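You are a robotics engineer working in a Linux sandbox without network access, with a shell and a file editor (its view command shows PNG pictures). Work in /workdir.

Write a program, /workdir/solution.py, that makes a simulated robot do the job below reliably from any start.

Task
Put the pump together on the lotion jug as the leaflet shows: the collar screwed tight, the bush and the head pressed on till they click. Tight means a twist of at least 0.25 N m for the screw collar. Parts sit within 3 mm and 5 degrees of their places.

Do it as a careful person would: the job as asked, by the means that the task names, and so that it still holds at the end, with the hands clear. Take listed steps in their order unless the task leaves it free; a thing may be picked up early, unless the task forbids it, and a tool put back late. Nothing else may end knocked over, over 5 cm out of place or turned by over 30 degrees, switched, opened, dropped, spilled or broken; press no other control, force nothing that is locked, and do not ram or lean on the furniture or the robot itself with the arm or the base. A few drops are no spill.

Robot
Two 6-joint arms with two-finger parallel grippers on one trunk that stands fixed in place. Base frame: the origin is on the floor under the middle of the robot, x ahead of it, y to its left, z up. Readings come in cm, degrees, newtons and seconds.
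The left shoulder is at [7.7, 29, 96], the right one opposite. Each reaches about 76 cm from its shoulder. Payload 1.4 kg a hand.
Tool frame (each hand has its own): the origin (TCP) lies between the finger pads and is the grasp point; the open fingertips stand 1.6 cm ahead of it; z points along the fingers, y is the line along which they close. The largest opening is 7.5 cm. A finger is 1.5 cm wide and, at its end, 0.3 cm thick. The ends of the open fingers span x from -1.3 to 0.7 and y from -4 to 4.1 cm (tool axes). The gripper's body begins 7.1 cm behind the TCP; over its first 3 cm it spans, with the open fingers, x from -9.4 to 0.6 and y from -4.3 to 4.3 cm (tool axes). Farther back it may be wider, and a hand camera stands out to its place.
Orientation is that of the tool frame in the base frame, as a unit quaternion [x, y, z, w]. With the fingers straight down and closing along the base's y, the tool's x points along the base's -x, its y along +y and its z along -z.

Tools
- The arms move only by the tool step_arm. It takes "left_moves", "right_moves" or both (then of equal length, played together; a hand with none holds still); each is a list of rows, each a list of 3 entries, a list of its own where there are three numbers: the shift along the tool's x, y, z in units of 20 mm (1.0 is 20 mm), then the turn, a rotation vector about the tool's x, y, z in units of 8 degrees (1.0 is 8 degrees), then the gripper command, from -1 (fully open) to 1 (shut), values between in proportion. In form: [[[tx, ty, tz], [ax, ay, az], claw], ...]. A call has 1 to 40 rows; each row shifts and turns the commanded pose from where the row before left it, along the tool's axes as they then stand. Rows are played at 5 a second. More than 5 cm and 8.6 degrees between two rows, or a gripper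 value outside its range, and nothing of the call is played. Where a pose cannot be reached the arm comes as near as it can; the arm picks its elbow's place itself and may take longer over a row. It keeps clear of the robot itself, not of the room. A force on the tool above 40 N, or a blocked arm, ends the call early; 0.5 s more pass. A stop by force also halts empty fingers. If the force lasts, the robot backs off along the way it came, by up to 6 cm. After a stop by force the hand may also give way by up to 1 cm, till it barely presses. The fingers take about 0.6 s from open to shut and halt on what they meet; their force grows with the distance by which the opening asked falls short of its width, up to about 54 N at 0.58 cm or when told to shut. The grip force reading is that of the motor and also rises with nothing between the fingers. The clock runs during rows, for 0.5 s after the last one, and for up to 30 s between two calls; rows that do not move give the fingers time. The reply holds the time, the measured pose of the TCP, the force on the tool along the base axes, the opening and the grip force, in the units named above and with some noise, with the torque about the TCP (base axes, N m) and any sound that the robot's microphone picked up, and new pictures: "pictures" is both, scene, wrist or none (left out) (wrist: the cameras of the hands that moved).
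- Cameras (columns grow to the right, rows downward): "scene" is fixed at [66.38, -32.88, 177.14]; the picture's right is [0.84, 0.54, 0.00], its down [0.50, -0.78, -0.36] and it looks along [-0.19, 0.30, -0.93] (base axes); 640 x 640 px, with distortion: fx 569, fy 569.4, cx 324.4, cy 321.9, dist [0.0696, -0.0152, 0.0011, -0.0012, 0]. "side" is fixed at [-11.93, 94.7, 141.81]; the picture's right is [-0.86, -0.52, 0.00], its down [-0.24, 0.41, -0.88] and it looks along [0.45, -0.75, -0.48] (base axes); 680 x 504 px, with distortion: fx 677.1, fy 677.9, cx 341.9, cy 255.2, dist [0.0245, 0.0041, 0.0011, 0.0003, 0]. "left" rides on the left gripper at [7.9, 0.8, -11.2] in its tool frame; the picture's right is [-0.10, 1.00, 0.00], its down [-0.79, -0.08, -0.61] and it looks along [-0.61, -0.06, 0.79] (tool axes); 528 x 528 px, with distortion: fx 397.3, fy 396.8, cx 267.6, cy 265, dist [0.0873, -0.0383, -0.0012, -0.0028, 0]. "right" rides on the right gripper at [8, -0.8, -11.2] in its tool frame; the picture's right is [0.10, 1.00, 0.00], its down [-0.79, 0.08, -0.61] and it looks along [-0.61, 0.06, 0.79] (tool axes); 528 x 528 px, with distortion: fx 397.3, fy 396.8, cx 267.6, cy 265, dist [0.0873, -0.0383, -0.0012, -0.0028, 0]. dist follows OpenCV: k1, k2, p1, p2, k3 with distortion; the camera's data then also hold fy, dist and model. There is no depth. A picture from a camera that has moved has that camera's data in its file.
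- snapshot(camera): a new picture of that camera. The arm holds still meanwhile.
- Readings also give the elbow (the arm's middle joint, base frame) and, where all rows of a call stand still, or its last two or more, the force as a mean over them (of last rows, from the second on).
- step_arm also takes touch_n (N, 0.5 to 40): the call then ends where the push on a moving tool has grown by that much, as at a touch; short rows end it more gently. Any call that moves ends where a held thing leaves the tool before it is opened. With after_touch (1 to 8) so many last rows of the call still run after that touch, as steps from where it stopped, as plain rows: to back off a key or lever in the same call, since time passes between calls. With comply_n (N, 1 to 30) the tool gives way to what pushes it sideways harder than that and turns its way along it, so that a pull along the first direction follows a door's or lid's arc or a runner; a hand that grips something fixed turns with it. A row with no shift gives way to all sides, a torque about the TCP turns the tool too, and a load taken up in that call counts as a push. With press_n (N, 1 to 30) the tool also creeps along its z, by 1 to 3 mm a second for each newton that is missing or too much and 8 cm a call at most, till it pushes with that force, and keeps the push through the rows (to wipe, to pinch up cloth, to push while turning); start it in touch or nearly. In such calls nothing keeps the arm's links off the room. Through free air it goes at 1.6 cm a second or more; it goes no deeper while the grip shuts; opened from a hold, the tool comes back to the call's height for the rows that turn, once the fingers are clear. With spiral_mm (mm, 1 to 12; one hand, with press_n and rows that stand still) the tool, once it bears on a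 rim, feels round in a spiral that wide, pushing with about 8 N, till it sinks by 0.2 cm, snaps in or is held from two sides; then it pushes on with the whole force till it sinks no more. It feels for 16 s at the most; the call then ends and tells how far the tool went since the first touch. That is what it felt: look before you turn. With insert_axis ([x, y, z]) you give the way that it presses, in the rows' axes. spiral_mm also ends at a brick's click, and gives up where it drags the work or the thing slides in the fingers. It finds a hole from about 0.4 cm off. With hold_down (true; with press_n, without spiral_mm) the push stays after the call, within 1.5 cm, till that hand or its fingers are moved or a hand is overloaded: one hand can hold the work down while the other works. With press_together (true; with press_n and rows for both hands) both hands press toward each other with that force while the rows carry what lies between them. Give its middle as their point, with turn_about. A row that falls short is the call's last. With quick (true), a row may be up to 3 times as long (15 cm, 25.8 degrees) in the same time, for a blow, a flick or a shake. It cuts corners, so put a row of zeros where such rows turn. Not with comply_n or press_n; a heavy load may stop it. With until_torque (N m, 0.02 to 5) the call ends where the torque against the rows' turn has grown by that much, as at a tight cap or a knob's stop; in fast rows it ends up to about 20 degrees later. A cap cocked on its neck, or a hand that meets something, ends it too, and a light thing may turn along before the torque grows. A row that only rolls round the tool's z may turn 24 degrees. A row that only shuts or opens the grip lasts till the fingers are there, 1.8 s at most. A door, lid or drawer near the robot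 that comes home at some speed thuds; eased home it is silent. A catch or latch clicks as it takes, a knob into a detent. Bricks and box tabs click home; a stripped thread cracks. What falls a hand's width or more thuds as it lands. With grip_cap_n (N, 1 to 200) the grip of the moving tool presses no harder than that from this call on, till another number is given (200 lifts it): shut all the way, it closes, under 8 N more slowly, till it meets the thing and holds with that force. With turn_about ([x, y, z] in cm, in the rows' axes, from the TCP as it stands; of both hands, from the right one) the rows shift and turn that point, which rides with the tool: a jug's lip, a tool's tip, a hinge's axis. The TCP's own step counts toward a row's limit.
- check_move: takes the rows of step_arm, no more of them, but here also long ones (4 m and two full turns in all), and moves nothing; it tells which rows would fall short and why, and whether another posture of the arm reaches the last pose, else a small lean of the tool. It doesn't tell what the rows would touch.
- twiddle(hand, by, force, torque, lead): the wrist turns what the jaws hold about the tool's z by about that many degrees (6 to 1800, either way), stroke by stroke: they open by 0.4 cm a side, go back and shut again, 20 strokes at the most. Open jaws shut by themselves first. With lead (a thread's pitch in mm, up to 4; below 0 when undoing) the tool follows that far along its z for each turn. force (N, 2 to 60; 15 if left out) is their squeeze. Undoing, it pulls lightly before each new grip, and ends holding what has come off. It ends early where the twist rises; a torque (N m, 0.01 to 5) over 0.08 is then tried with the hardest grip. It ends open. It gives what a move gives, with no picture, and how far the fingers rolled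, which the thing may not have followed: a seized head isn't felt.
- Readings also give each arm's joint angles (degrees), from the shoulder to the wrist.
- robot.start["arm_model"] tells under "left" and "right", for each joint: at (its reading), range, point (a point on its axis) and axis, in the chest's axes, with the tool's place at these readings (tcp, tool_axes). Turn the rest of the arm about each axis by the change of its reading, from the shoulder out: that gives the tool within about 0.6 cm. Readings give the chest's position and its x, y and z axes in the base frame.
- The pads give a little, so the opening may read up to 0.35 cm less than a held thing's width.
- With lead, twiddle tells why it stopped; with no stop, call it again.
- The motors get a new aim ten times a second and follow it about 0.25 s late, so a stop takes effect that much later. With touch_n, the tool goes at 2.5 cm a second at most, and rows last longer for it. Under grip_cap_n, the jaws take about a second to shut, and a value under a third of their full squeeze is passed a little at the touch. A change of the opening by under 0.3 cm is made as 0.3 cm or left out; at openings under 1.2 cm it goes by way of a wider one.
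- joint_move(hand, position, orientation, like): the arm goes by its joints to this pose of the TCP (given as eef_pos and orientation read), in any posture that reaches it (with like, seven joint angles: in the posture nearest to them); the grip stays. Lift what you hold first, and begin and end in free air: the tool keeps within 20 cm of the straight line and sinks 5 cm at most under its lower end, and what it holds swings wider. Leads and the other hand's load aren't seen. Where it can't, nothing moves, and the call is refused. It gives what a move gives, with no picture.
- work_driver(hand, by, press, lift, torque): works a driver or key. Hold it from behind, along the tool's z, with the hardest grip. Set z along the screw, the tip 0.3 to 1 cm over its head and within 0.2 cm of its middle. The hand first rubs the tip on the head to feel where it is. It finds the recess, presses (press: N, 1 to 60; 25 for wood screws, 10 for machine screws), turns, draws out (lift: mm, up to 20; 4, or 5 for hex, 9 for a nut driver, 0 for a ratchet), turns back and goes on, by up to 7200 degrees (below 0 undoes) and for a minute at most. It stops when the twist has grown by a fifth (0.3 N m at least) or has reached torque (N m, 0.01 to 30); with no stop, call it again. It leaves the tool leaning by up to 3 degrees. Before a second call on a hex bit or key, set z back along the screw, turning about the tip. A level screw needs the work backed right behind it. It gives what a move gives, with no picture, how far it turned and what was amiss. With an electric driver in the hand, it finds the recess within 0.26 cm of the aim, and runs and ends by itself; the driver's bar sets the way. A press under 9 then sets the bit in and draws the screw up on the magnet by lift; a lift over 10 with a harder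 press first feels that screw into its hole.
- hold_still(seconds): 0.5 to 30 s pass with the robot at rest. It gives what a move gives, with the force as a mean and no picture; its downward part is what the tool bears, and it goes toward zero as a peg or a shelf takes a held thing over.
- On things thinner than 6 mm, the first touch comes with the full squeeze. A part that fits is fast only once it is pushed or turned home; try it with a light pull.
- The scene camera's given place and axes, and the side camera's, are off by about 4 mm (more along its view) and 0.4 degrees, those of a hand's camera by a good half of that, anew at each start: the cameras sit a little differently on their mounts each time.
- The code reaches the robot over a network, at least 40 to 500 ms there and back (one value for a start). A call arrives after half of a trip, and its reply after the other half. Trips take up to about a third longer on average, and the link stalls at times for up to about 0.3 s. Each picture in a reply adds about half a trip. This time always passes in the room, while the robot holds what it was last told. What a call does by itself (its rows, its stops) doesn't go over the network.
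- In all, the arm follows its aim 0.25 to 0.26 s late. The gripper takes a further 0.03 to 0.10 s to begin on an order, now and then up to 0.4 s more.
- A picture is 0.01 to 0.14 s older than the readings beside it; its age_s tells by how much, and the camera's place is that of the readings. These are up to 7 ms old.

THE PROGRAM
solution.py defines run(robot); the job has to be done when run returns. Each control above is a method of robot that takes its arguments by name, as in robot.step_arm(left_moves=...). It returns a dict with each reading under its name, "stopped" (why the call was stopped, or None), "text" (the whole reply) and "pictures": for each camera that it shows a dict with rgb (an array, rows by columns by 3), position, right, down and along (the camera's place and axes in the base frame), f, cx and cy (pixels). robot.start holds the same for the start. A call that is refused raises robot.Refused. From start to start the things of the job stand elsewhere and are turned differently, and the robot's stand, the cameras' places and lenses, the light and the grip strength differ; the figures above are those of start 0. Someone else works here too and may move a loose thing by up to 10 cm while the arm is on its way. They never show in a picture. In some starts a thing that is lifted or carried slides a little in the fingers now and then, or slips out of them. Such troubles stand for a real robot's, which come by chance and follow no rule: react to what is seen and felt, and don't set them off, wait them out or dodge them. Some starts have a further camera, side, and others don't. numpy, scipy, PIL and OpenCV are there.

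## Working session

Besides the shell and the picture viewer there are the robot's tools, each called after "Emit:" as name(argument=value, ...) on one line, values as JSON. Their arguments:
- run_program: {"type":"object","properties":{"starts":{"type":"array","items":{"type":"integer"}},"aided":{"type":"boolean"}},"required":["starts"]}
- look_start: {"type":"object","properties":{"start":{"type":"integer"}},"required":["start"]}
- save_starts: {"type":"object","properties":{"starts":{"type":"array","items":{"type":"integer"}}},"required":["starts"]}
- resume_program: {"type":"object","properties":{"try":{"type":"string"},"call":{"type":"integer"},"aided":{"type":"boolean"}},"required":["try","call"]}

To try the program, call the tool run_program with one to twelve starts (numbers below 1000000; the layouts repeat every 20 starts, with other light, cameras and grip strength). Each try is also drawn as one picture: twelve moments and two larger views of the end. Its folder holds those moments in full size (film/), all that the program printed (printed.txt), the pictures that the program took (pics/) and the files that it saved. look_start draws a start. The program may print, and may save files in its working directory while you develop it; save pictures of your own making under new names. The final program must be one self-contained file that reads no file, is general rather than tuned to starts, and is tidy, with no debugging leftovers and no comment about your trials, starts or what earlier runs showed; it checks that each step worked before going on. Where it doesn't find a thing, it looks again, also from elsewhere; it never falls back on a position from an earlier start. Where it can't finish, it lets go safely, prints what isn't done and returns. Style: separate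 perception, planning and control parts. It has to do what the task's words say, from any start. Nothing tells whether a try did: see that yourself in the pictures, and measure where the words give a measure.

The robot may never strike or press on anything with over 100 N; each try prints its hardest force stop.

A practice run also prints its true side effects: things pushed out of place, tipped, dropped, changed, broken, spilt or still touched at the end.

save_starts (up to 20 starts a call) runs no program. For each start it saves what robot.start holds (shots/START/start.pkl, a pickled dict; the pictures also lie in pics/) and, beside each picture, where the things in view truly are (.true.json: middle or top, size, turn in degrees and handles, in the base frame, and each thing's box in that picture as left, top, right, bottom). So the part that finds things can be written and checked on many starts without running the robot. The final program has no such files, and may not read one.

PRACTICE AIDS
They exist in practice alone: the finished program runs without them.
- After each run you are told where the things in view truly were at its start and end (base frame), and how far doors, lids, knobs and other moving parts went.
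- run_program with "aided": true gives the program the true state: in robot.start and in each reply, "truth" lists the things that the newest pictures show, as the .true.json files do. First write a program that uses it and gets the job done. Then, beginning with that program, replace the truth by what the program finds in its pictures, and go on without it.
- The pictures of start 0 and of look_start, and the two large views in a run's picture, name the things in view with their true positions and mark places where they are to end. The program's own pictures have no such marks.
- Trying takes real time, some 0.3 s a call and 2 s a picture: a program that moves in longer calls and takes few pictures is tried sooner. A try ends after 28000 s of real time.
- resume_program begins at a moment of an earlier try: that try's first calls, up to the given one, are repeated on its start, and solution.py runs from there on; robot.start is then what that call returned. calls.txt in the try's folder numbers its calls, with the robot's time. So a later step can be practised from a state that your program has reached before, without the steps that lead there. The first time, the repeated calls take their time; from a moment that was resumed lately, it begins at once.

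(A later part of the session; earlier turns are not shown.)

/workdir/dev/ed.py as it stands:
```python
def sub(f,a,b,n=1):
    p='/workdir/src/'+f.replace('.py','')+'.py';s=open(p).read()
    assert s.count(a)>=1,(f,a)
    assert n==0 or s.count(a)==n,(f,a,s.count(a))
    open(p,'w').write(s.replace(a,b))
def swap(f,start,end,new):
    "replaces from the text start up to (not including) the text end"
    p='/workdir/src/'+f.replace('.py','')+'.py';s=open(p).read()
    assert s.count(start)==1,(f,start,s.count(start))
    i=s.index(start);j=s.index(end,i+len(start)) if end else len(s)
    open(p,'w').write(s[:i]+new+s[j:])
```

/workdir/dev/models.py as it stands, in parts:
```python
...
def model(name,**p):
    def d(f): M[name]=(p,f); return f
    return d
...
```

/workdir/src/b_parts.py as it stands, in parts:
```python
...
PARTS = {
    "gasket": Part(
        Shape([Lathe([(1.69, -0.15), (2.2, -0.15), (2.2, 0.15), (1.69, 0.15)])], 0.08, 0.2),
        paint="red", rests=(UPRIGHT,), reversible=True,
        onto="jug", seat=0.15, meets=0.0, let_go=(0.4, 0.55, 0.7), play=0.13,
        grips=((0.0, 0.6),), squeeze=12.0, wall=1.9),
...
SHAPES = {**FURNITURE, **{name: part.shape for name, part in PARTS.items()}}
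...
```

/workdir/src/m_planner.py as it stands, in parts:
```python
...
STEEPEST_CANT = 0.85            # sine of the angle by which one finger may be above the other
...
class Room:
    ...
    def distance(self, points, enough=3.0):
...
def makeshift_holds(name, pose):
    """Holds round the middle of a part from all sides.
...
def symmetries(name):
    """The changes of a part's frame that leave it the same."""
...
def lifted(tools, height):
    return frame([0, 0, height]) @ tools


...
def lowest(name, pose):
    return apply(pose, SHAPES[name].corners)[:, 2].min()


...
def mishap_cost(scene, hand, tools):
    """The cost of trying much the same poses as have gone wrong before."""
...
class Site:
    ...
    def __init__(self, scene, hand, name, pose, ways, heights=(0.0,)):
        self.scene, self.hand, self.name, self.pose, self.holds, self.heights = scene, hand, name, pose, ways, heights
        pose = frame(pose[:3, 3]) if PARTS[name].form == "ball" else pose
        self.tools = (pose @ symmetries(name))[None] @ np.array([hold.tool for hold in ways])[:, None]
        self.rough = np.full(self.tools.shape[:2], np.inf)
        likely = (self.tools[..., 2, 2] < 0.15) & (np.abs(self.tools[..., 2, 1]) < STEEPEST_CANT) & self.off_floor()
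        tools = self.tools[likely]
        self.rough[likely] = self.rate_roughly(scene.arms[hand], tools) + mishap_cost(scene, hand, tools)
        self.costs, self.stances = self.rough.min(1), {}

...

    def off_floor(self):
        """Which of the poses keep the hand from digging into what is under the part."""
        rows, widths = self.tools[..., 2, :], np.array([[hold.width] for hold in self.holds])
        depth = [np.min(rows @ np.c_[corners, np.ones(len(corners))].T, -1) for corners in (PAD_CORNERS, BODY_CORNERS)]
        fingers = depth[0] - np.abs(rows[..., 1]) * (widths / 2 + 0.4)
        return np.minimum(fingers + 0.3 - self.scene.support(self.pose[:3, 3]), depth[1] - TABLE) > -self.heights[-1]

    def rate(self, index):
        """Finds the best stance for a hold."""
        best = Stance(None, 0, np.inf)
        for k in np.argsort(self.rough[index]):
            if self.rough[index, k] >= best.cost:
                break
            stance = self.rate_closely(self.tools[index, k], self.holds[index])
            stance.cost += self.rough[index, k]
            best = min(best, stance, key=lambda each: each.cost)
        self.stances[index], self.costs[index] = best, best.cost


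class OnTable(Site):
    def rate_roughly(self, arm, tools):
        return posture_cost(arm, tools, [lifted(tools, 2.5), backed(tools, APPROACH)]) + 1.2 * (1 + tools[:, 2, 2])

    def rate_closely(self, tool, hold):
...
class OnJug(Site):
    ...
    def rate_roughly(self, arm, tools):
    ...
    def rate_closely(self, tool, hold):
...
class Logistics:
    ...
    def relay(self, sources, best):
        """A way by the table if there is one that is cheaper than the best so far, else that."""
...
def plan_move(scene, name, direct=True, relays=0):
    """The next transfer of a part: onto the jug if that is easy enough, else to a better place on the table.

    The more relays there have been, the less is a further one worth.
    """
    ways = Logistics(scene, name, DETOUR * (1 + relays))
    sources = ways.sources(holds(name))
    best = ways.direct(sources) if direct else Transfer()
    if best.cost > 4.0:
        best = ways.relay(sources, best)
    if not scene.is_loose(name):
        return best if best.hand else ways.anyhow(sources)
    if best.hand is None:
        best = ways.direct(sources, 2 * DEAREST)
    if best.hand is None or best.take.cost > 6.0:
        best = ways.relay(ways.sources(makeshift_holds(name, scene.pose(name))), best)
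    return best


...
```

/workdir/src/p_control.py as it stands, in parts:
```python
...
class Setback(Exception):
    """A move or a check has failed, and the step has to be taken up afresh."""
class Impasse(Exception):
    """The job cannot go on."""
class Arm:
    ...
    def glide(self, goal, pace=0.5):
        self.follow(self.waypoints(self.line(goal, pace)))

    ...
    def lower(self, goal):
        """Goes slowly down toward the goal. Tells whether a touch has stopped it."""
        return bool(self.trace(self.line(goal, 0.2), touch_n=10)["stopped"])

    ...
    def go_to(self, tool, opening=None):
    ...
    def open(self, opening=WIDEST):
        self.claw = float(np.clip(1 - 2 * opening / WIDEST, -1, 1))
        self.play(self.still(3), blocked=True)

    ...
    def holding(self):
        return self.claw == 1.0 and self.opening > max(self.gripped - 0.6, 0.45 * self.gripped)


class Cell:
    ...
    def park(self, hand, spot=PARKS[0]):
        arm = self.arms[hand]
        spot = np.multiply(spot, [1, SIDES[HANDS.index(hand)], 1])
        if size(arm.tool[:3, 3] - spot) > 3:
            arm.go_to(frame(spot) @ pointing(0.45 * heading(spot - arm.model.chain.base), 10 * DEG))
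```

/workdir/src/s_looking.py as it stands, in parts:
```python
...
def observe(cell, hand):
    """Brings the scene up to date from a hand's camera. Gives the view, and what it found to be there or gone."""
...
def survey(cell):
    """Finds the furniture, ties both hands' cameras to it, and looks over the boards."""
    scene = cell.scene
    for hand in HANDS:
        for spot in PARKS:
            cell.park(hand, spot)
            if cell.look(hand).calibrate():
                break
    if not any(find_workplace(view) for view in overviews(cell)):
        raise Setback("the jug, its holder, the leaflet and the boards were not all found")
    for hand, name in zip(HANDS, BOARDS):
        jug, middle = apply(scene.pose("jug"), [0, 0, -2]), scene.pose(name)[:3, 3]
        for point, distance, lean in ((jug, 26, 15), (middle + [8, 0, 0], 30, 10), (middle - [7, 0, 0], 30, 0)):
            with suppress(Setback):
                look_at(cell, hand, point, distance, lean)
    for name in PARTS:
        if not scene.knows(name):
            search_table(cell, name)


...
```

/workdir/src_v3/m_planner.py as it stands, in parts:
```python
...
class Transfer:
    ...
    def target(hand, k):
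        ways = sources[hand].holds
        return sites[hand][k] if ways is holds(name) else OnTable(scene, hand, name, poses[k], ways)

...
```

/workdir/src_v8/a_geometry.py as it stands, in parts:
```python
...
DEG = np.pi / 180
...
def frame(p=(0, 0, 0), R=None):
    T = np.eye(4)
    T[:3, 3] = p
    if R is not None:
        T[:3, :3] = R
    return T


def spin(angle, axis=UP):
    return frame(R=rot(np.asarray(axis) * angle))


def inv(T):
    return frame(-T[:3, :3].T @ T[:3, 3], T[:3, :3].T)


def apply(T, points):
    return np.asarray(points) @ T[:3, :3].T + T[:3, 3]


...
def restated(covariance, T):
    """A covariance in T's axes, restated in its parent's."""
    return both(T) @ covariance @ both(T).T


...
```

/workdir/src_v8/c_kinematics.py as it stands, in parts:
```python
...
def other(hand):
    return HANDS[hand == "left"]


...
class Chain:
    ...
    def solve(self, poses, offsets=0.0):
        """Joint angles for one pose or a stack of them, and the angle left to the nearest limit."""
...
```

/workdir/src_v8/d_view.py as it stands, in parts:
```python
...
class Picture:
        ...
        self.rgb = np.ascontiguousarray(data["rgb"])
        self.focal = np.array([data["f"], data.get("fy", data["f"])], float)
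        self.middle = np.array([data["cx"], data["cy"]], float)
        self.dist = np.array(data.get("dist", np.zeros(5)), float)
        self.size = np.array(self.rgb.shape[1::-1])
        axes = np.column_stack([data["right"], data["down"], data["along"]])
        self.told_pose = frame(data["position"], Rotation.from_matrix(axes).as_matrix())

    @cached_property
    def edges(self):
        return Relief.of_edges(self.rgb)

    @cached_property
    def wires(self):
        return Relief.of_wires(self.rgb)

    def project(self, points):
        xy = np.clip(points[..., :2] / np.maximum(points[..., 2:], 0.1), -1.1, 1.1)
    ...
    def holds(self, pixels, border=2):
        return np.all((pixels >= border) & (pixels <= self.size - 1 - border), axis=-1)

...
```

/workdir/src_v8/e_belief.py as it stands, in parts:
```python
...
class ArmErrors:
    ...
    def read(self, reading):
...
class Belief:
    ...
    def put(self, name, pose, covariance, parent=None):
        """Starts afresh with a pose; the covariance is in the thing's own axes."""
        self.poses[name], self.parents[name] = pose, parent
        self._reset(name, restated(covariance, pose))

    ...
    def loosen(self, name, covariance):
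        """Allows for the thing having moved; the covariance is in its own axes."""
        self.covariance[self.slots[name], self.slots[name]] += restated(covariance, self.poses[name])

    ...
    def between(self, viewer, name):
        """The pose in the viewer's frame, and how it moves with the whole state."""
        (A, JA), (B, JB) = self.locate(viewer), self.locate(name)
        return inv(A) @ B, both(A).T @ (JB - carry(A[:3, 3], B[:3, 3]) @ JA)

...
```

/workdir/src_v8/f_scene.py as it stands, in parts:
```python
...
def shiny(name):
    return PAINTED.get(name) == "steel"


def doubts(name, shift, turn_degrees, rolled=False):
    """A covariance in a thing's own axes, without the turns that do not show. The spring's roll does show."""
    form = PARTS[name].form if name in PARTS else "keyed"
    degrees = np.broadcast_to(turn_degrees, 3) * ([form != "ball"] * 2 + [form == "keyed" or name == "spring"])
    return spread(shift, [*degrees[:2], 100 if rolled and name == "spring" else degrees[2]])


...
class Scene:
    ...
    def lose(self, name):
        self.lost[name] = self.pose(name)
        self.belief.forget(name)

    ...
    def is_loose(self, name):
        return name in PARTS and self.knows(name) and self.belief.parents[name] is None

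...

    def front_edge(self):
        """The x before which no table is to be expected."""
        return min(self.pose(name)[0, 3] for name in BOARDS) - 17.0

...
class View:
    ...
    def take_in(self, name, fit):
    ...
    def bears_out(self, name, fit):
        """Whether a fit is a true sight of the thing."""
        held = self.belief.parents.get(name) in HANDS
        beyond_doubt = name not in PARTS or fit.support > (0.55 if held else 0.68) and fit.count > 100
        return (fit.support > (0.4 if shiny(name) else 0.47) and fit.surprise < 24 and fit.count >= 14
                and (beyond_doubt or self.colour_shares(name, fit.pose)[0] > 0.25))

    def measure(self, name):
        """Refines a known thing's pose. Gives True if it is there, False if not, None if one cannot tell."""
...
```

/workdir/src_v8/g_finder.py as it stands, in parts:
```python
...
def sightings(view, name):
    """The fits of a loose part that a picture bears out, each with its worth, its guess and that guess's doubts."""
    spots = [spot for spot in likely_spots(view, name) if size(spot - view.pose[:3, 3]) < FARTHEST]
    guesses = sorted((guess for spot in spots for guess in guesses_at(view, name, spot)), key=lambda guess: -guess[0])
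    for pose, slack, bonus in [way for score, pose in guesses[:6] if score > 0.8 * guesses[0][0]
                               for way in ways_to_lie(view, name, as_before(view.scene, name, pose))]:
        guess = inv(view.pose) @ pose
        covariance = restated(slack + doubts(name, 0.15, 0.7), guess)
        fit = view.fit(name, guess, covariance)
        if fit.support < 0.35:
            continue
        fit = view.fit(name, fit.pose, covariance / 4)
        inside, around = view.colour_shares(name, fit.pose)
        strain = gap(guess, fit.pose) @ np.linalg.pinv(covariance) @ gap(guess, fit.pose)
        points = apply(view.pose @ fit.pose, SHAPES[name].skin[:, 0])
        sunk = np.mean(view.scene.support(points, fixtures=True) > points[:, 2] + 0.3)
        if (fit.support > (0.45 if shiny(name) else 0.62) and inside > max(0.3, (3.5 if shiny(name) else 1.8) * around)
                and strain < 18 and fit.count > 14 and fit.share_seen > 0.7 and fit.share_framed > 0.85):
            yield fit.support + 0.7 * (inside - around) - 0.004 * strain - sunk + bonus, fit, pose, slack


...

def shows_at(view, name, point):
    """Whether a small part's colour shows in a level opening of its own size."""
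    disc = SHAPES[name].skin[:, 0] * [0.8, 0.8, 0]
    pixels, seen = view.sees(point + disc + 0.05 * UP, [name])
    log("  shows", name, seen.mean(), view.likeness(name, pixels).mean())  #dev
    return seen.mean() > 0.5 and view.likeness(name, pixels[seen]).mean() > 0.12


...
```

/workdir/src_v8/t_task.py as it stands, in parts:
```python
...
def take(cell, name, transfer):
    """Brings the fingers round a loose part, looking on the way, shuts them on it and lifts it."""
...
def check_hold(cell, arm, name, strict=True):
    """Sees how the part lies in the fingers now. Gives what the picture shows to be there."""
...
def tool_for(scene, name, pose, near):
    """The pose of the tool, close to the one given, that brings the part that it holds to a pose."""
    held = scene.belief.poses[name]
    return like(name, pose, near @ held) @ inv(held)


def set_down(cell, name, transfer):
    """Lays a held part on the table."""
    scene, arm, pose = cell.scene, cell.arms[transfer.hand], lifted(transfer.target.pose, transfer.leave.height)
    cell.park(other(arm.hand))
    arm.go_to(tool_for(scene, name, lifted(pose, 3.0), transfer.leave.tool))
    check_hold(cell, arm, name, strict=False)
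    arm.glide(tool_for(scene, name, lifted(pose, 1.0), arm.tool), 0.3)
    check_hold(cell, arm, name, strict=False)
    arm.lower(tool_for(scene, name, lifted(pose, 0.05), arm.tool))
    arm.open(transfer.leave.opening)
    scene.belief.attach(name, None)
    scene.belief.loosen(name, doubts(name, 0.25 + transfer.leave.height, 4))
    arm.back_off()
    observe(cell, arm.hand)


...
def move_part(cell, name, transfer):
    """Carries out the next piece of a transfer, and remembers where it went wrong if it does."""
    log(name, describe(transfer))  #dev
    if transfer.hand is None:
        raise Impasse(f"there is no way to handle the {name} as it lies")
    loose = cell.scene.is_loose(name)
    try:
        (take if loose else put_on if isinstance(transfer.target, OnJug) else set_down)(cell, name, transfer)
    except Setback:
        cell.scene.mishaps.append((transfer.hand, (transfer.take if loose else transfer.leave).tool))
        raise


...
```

```bash
cd /workdir && cat dev/rp.py; cat > /tmp/e4.py <<'E'
exec(open('/workdir/dev/ed.py').read())
# memory
sub('m_planner','''        pose = frame(pose[:3, 3]) if PARTS[name].form == "ball" else pose
        self.tools = (pose @ symmetries(name))[None] @ np.array([hold.tool for hold in ways])[:, None]
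        self.rough = np.full(self.tools.shape[:2], np.inf)
        likely = (self.tools[..., 2, 2] < 0.15) & (np.abs(self.tools[..., 2, 1]) < STEEPEST_CANT) & self.off_floor()
        tools = self.tools[likely]
        self.rough[likely] = self.rate_roughly(scene.arms[hand], tools) + mishap_cost(scene, hand, tools)
''','''        self.frames = (frame(pose[:3, 3]) if PARTS[name].form == "ball" else pose) @ symmetries(name)
        tools = self.frames[None] @ np.array([hold.tool for hold in ways])[:, None]
        likely = (tools[..., 2, 2] < 0.15) & (np.abs(tools[..., 2, 1]) < STEEPEST_CANT) & self.off_floor(tools)
        self.rough, tools = np.full(likely.shape, np.inf), tools[likely]
        self.rough[likely] = self.rate_roughly(scene.arms[hand], tools) + mishap_cost(scene, hand, tools)
''')
sub('m_planner','''    def off_floor(self):
        """Which of the poses keep the hand from digging into what is under the part."""
        rows, widths = self.tools[..., 2, :], np.array''','''    def off_floor(self, tools):
        """Which of the poses keep the hand from digging into what is under the part."""
        rows, widths = tools[..., 2, :], np.array''')
sub('m_planner','self.rate_closely(self.tools[index, k], self.holds[index])','self.rate_closely(self.frames[k] @ self.holds[index].tool, self.holds[index])')
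sub('m_planner','''    @cached_property
    def places(self):''','''    def makeshift_sources(self):
        """As sources, with the likeliest makeshift holds."""
        pose, sources = self.scene.pose(self.name), {}
        for hand, site in self.sources(makeshift_holds(self.name, pose)).items():
            order = np.argsort(site.costs + [hold.cost for hold in site.holds])
            likeliest = order[:np.clip(np.isfinite(site.costs).sum(), 1, 400)]
            sources[hand] = OnTable(self.scene, hand, self.name, pose, [site.holds[k] for k in likeliest])
        return sources

    @cached_property
    def places(self):''')
sub('m_planner','''    if best.hand is None or best.take.cost > 6.0:
        best = ways.relay(ways.sources(makeshift_holds(name, scene.pose(name))), best)
''','''    if PARTS[name].form != "ball" and (best.hand is None or best.take.cost > 6.0):
        best = ways.relay(ways.makeshift_sources(), best)
''')
# overlapping sightings
sub('g_finder','''        if (fit.support > (0.45 if shiny(name) else 0.62) and inside > max(0.3, (3.5 if shiny(name) else 1.8) * around)
                and strain < 18 and fit.count > 14 and fit.share_seen > 0.7 and fit.share_framed > 0.85):
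''','''        if (fit.support > (0.45 if shiny(name) else 0.62) and inside > max(0.3, (3.5 if shiny(name) else 1.8) * around)
                and strain < 18 and fit.count > 14 and fit.share_seen > 0.7 and fit.share_framed > 0.85
                and not view.scene.runs_into_larger(name, points)):
''')
sub('f_scene','''    def front_edge(self):''','''    def runs_into_larger(self, name, points):
        """Whether a part with these points would lie within a larger loose part, of which it is then a detail."""
        larger = [each for each in PARTS if self.is_loose(each) and SHAPES[each].radius > 2 * SHAPES[name].radius]
        return any(SHAPES[each].distance(apply(inv(self.pose(each)), points)).min() < -0.2 for each in larger)

    def front_edge(self):''')
# swivel
sub('g_finder','''def shows_at(view, name, point):''','''def find_in_hand(view, name):
    """Searches for a held part that has swivelled between the pads, and enters it as it hangs now."""
    belief, pivot, slack = view.belief, frame([0, 0, 0.8]), view.scene.slack(name)
    tool = belief.between(view.camera, view.source)[0]
    guesses = [tool @ pivot @ spin(angle * DEG, (0, 1, 0)) @ inv(pivot) @ belief.poses[name]
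               for angle in range(-120, 121, 15)]
    fits = [view.fit(name, guess, restated(slack, guess)) for guess in guesses]
    fits = [fit for fit in fits if fit.count > 60 and view.bears_out(name, fit)]
    fit = max(fits, key=lambda fit: fit.support, default=None)
    if fit is None or fit.support < (0.45 if shiny(name) else 0.58):
        return False
    belief.put(name, inv(tool) @ fit.pose, slack, view.source)
    view.take_in(name, fit)
    return True


def shows_at(view, name, point):''')
sub('t_task','''    scene = cell.scene
    scene.belief.loosen(name, scene.slack(name) / 100 + doubts(name, 0.02, 0.3))
    view, seen = observe(cell, arm.hand)
    if not seen[name]:
        scene.belief.loosen(name, 2 * scene.slack(name))
        seen[name] = view.measure(name)
    if not arm.holding() or strict and seen[name] is False:
        raise Setback(f"the {name} is not in the fingers as it was")
    return seen
''','''    scene = cell.scene
    scene.belief.loosen(name, scene.slack(name) / 100 + doubts(name, 0.02, 0.3))
    view, seen = observe(cell, arm.hand)
    if not arm.holding():
        raise Setback(f"the {name} has left the fingers")
    if not seen[name]:
        scene.belief.loosen(name, 2 * scene.slack(name))
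        seen[name] = view.measure(name)
    if not seen[name] and PARTS[name].form != "ball" and find_in_hand(view, name):
        raise Setback(f"the {name} has swivelled in the fingers")
    if strict and seen[name] is False:
        raise Setback(f"the {name} is not in the fingers as it was")
    return seen
''')
swap('t_task','def set_down(','    arm.lower(tool_for(scene, name, lifted(pose, 0.05)','''def set_down(cell, name, transfer):
    """Lays a held part on the table. It is first looked at from a height at which it could swivel freely."""
    scene, arm, pose = cell.scene, cell.arms[transfer.hand], lifted(transfer.target.pose, transfer.leave.height)
    low = tool_for(scene, name, pose, transfer.leave.tool)
    radius = np.linalg.norm(apply(scene.belief.poses[name], SHAPES[name].corners)[:, ::2], axis=1).max()
    heights = np.linspace(max(3.0, lowest(name, pose) + radius + 1.5 - low[2, 3]), 3.0, 4)
    cell.park(other(arm.hand))
    arm.go_to(lifted(low, next((each for each in heights if arm.model.solve(lifted(low, each))[1] > 0), 3.0)))
    check_hold(cell, arm, name, strict=False)
    arm.glide(tool_for(scene, name, lifted(pose, 1.0), arm.tool), 0.3)
    check_hold(cell, arm, name, strict=False)
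''')
sub('t_task','''    if transfer.hand is None:
        raise Impasse(f"there is no way to handle the {name} as it lies")
    loose = cell.scene.is_loose(name)
''','''    loose = cell.scene.is_loose(name)
    if transfer.hand is None and loose:     # it may have been seen wrongly
        cell.scene.lose(name)
        raise Setback(f"there is no way to take the {name} as it seems to lie")
    if transfer.hand is None:
        raise Impasse(f"there is no way to fit the {name} or to lay it down")
''')
E
python /tmp/e4.py; grep -n "class Fitter" -A110 src/d_view.py
```

```text
# offline replay of a run's replies from a checkpoint: cell=replay(run,ck,name,until)
exec(open('/workdir/dev/ckl.py').read())
import re,ast,glob,json
class Stop(BaseException): pass
class Tape:
    Refused=type('R',(Exception,),{});start={}
    def __init__(s,run,until):
        s.lines={int(re.match(r'\[(\d+)\]',l)[1]):l for l in open(f'/workdir/runs/{run}/replies.txt',errors='replace') if l.startswith('[')}
        s.pics=[p for p in sorted(glob.glob(f'/workdir/runs/{run}/pics/*.png'),key=lambda p:int(os.path.basename(p).split('_')[0])) if '/000_' not in p];s.until=until
    def step_arm(s,**k):
        n=Dev.calls+1
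        if n>s.until or n not in s.lines: raise Stop(n)
        l=s.lines[n];l=l[l.index('}')+2:];r={'text':l,'stopped':None}
        for f in l.split(' | '):
            a,_,b=f.partition(': ')
            try: r[a]=ast.literal_eval(b.strip())
            except Exception:
                if a=='heard': r[a]=b.strip()
                elif a.startswith('stopped'): r['stopped']=f
        return r
    def snapshot(s,camera):
        n=Dev.calls+1
        if n>s.until or n in s.lines: raise Stop(n)
        p=s.pics[n-1-sum(c<n for c in s.lines)];assert camera in p,(n,camera,p)
        return {'pictures':{camera:dict(json.load(open(p[:-3]+'json')),rgb=cv2.imread(p)[:,:,::-1])}}
def replay(run,ck,name,until):
    os.makedirs('/tmp/w',exist_ok=True);os.chdir('/tmp/w');cell=restore(Tape(run,until),f'/workdir/runs/{run}/ck/{ck}.pkl')
    try: fit_part(cell,name)
    except (Stop,Impasse) as e: print('replay ends',repr(e))
    return cell
174:class Fitter:
175-    """Fits one shape to one picture, given a guess of its pose and that guess's covariance."""
176-
177-    def __init__(self, picture, relief, shape, guess, covariance, hidden):
178-        self.picture, self.relief, self.shape, self.hidden = picture, relief, shape, hidden
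179-        self.guess, self.covariance = guess, covariance + 1e-10 * np.eye(6)
180-
181-    def outline(self, pose):
182-        return Outline(self.picture, self.shape, pose, self.hidden)
183-
184-    def best(self, tries=3):
185-        outline = self.outline(self.guess)
186-        if len(outline) < 8:
187-            return Fit(self.guess)
188-        fits = [self.settle(start, reach) for start, reach in self.starts(outline, tries)]
189-        return max(fits, key=lambda fit: fit.support - 0.004 * fit.surprise)
190-
191-    def starts(self, outline, tries):
192-        """Promising poses, from a random search over what the covariance allows."""
193-        pixels, normals, flow = (a[:110] for a in outline.seen_at(self.guess))
194-        weights = outline.weights[:110] / outline.weights[:110].sum()
195-        root = np.linalg.cholesky(self.covariance)
196-        sway = np.einsum("ni,nij->nj", normals, flow) @ root
197-        _, sizes, modes = np.linalg.svd(sway / np.sqrt(len(sway)), full_matrices=False)
198-        if sizes[0] < 1.2:
199-            return [(self.guess, 3)]
200-        sizes, modes = sizes[sizes > 0.4], modes[sizes > 0.4]
201-        moves = (flow @ root @ modes.T).reshape(-1, len(modes)).T.astype(np.float32)
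202-        layer, random = direction_bin(normals), np.random.default_rng(0)
203-        count = int(np.clip(500 * np.prod(np.maximum(sizes / 6, 1)), 900, 8000))
204-        draws = np.vstack([np.zeros(len(modes)), random.normal(size=(count, len(modes))) * 1.4])
205-        for blur in [b for b in (8, 4, 2) if b < 0.6 * sizes[0]] + [1]:
206-            spots = pixels + (draws.astype(np.float32) @ moves).reshape(len(draws), -1, 2)
207-            spots = np.clip(spots + 0.5, 0, self.picture.size - 1).astype(np.int32)
208-            score = self.relief.near_line(blur)[layer, spots[..., 1], spots[..., 0]] @ weights / 255
209-            ranked = draws[np.argsort(0.004 * np.sum(draws ** 2, 1) - score)]
210-            leaders = distinct(ranked[:150], sizes, 1.5 * blur + 1, 10)
211-            jitter = random.normal(size=(len(leaders), 70, len(modes))) * np.minimum(0.6 * blur / sizes, 0.7)
212-            jitter[:, 0] = 0
213-            draws = (leaders[:, None] + jitter).reshape(-1, len(modes))
214-        return [(nudge(self.guess, root @ modes.T @ draw), 4) for draw in leaders[:tries]]
215-
216-    def settle(self, pose, reach):
217-        """Robust least squares between the outline and the nearest clear edges."""
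218-        stiffness = np.linalg.inv(self.covariance)
219-        fit = Fit(pose)
220-        for stage, width in enumerate((reach / 2, 1.0, 0.7)):
221-            if stage < 2:
222-                outline = self.outline(pose)
223-            if len(outline) < 8:
224-                return fit
225-            pixels, normals, flow = outline.seen_at(pose)
226-            offsets, worth = self.relief.peaks(pixels, normals, int(np.ceil(2 * width)) + 1)
227-            worth = worth * self.picture.holds(pixels)[:, None]
228-            J = np.einsum("ni,nij->nj", normals, flow)
229-            rows, prior, step = np.arange(len(J)), gap(pose, self.guess), np.zeros(6)
230-            for _ in range(5):
231-                match = worth / (1 + ((offsets - (J @ step)[:, None]) / width) ** 2) ** 2
232-                nearest = match.argmax(1)
233-                weights = match[rows, nearest] * outline.weights / (1.2 * width) ** 2
234-                information, pull = (J.T * weights) @ J, (J.T * weights) @ offsets[rows, nearest]
235-                step = np.linalg.solve(information + stiffness, pull + stiffness @ prior)
236-            pose = nudge(pose, step)
237-        misses = offsets - (J @ step)[:, None]
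238-        hits = (np.minimum(1, 1.5 * worth) * np.exp(-(misses / 1.2) ** 4)).max(1)
239-        off = gap(self.guess, pose)
240-        return Fit(pose, float(np.average(hits, weights=outline.weights)), len(outline), outline.share_seen,
241-                   outline.share_framed, float(off @ stiffness @ off), information, pull - information @ step)
242-
243-
244-def distinct(ranked, scales, apart, most):
245-    """The first rows that lie apart from all those before them."""
246-    chosen, free = [], np.ones(len(ranked), bool)
247-    while free.any() and len(chosen) < most:
248-        chosen.append(ranked[free.argmax()])
249-        free &= np.linalg.norm((ranked - chosen[-1]) * scales, axis=1) > apart
250-    return np.array(chosen)
```

```bash
cd /workdir && ls && wc -l src/* && cat /tmp/e4.py
```

```text
build.py
dev
pics
replies.txt
runs
shots
solution.py
src
src_v0
src_v1
src_v2
src_v3
src_v4
src_v5
src_v6
src_v7
src_v8
start0
tab.py
    18 src/_head.py
   334 src/a_geometry.py
   161 src/b_parts.py
    90 src/c_kinematics.py
   250 src/d_view.py
   166 src/e_belief.py
   308 src/f_scene.py
   194 src/g_finder.py
   574 src/m_planner.py
   194 src/p_control.py
   151 src/s_looking.py
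   427 src/t_task.py
  2867 total
exec(open('/workdir/dev/ed.py').read())
# memory
sub('m_planner','''        pose = frame(pose[:3, 3]) if PARTS[name].form == "ball" else pose
        self.tools = (pose @ symmetries(name))[None] @ np.array([hold.tool for hold in ways])[:, None]
        self.rough = np.full(self.tools.shape[:2], np.inf)
        likely = (self.tools[..., 2, 2] < 0.15) & (np.abs(self.tools[..., 2, 1]) < STEEPEST_CANT) & self.off_floor()
        tools = self.tools[likely]
        self.rough[likely] = self.rate_roughly(scene.arms[hand], tools) + mishap_cost(scene, hand, tools)
''','''        self.frames = (frame(pose[:3, 3]) if PARTS[name].form == "ball" else pose) @ symmetries(name)
        tools = self.frames[None] @ np.array([hold.tool for hold in ways])[:, None]
        likely = (tools[..., 2, 2] < 0.15) & (np.abs(tools[..., 2, 1]) < STEEPEST_CANT) & self.off_floor(tools)
        self.rough, tools = np.full(likely.shape, np.inf), tools[likely]
        self.rough[likely] = self.rate_roughly(scene.arms[hand], tools) + mishap_cost(scene, hand, tools)
''')
sub('m_planner','''    def off_floor(self):
        """Which of the poses keep the hand from digging into what is under the part."""
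        rows, widths = self.tools[..., 2, :], np.array''','''    def off_floor(self, tools):
        """Which of the poses keep the hand from digging into what is under the part."""
        rows, widths = tools[..., 2, :], np.array''')
sub('m_planner','self.rate_closely(self.tools[index, k], self.holds[index])','self.rate_closely(self.frames[k] @ self.holds[index].tool, self.holds[index])')
sub('m_planner','''    @cached_property
    def places(self):''','''    def makeshift_sources(self):
        """As sources, with the likeliest makeshift holds."""
        pose, sources = self.scene.pose(self.name), {}
        for hand, site in self.sources(makeshift_holds(self.name, pose)).items():
            order = np.argsort(site.costs + [hold.cost for hold in site.holds])
            likeliest = order[:np.clip(np.isfinite(site.costs).sum(), 1, 400)]
            sources[hand] = OnTable(self.scene, hand, self.name, pose, [site.holds[k] for k in likeliest])
        return sources

    @cached_property
    def places(self):''')
sub('m_planner','''    if best.hand is None or best.take.cost > 6.0:
        best = ways.relay(ways.sources(makeshift_holds(name, scene.pose(name))), best)
''','''    if PARTS[name].form != "ball" and (best.hand is None or best.take.cost > 6.0):
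        best = ways.relay(ways.makeshift_sources(), best)
''')
# overlapping sightings
sub('g_finder','''        if (fit.support > (0.45 if shiny(name) else 0.62) and inside > max(0.3, (3.5 if shiny(name) else 1.8) * around)
                and strain < 18 and fit.count > 14 and fit.share_seen > 0.7 and fit.share_framed > 0.85):
''','''        if (fit.support > (0.45 if shiny(name) else 0.62) and inside > max(0.3, (3.5 if shiny(name) else 1.8) * around)
                and strain < 18 and fit.count > 14 and fit.share_seen > 0.7 and fit.share_framed > 0.85
                and not view.scene.runs_into_larger(name, points)):
''')
sub('f_scene','''    def front_edge(self):''','''    def runs_into_larger(self, name, points):
        """Whether a part with these points would lie within a larger loose part, of which it is then a detail."""
        larger = [each for each in PARTS if self.is_loose(each) and SHAPES[each].radius > 2 * SHAPES[name].radius]
        return any(SHAPES[each].distance(apply(inv(self.pose(each)), points)).min() < -0.2 for each in larger)

    def front_edge(self):''')
# swivel
sub('g_finder','''def shows_at(view, name, point):''','''def find_in_hand(view, name):
    """Searches for a held part that has swivelled between the pads, and enters it as it hangs now."""
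    belief, pivot, slack = view.belief, frame([0, 0, 0.8]), view.scene.slack(name)
    tool = belief.between(view.camera, view.source)[0]
    guesses = [tool @ pivot @ spin(angle * DEG, (0, 1, 0)) @ inv(pivot) @ belief.poses[name]
               for angle in range(-120, 121, 15)]
    fits = [view.fit(name, guess, restated(slack, guess)) for guess in guesses]
    fits = [fit for fit in fits if fit.count > 60 and view.bears_out(name, fit)]
    fit = max(fits, key=lambda fit: fit.support, default=None)
    if fit is None or fit.support < (0.45 if shiny(name) else 0.58):
        return False
    belief.put(name, inv(tool) @ fit.pose, slack, view.source)
    view.take_in(name, fit)
    return True


def shows_at(view, name, point):''')
sub('t_task','''    scene = cell.scene
    scene.belief.loosen(name, scene.slack(name) / 100 + doubts(name, 0.02, 0.3))
    view, seen = observe(cell, arm.hand)
    if not seen[name]:
        scene.belief.loosen(name, 2 * scene.slack(name))
        seen[name] = view.measure(name)
    if not arm.holding() or strict and seen[name] is False:
        raise Setback(f"the {name} is not in the fingers as it was")
    return seen
''','''    scene = cell.scene
    scene.belief.loosen(name, scene.slack(name) / 100 + doubts(name, 0.02, 0.3))
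    view, seen = observe(cell, arm.hand)
    if not arm.holding():
        raise Setback(f"the {name} has left the fingers")
    if not seen[name]:
        scene.belief.loosen(name, 2 * scene.slack(name))
        seen[name] = view.measure(name)
    if not seen[name] and PARTS[name].form != "ball" and find_in_hand(view, name):
        raise Setback(f"the {name} has swivelled in the fingers")
    if strict and seen[name] is False:
        raise Setback(f"the {name} is not in the fingers as it was")
    return seen
''')
swap('t_task','def set_down(','    arm.lower(tool_for(scene, name, lifted(pose, 0.05)','''def set_down(cell, name, transfer):
    """Lays a held part on the table. It is first looked at from a height at which it could swivel freely."""
    scene, arm, pose = cell.scene, cell.arms[transfer.hand], lifted(transfer.target.pose, transfer.leave.height)
    low = tool_for(scene, name, pose, transfer.leave.tool)
    radius = np.linalg.norm(apply(scene.belief.poses[name], SHAPES[name].corners)[:, ::2], axis=1).max()
    heights = np.linspace(max(3.0, lowest(name, pose) + radius + 1.5 - low[2, 3]), 3.0, 4)
    cell.park(other(arm.hand))
    arm.go_to(lifted(low, next((each for each in heights if arm.model.solve(lifted(low, each))[1] > 0), 3.0)))
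    check_hold(cell, arm, name, strict=False)
    arm.glide(tool_for(scene, name, lifted(pose, 1.0), arm.tool), 0.3)
    check_hold(cell, arm, name, strict=False)
''')
sub('t_task','''    if transfer.hand is None:
        raise Impasse(f"there is no way to handle the {name} as it lies")
    loose = cell.scene.is_loose(name)
''','''    loose = cell.scene.is_loose(name)
    if transfer.hand is None and loose:     # it may have been seen wrongly
        cell.scene.lose(name)
        raise Setback(f"there is no way to take the {name} as it seems to lie")
    if transfer.hand is None:
        raise Impasse(f"there is no way to fit the {name} or to lay it down")
''')
```

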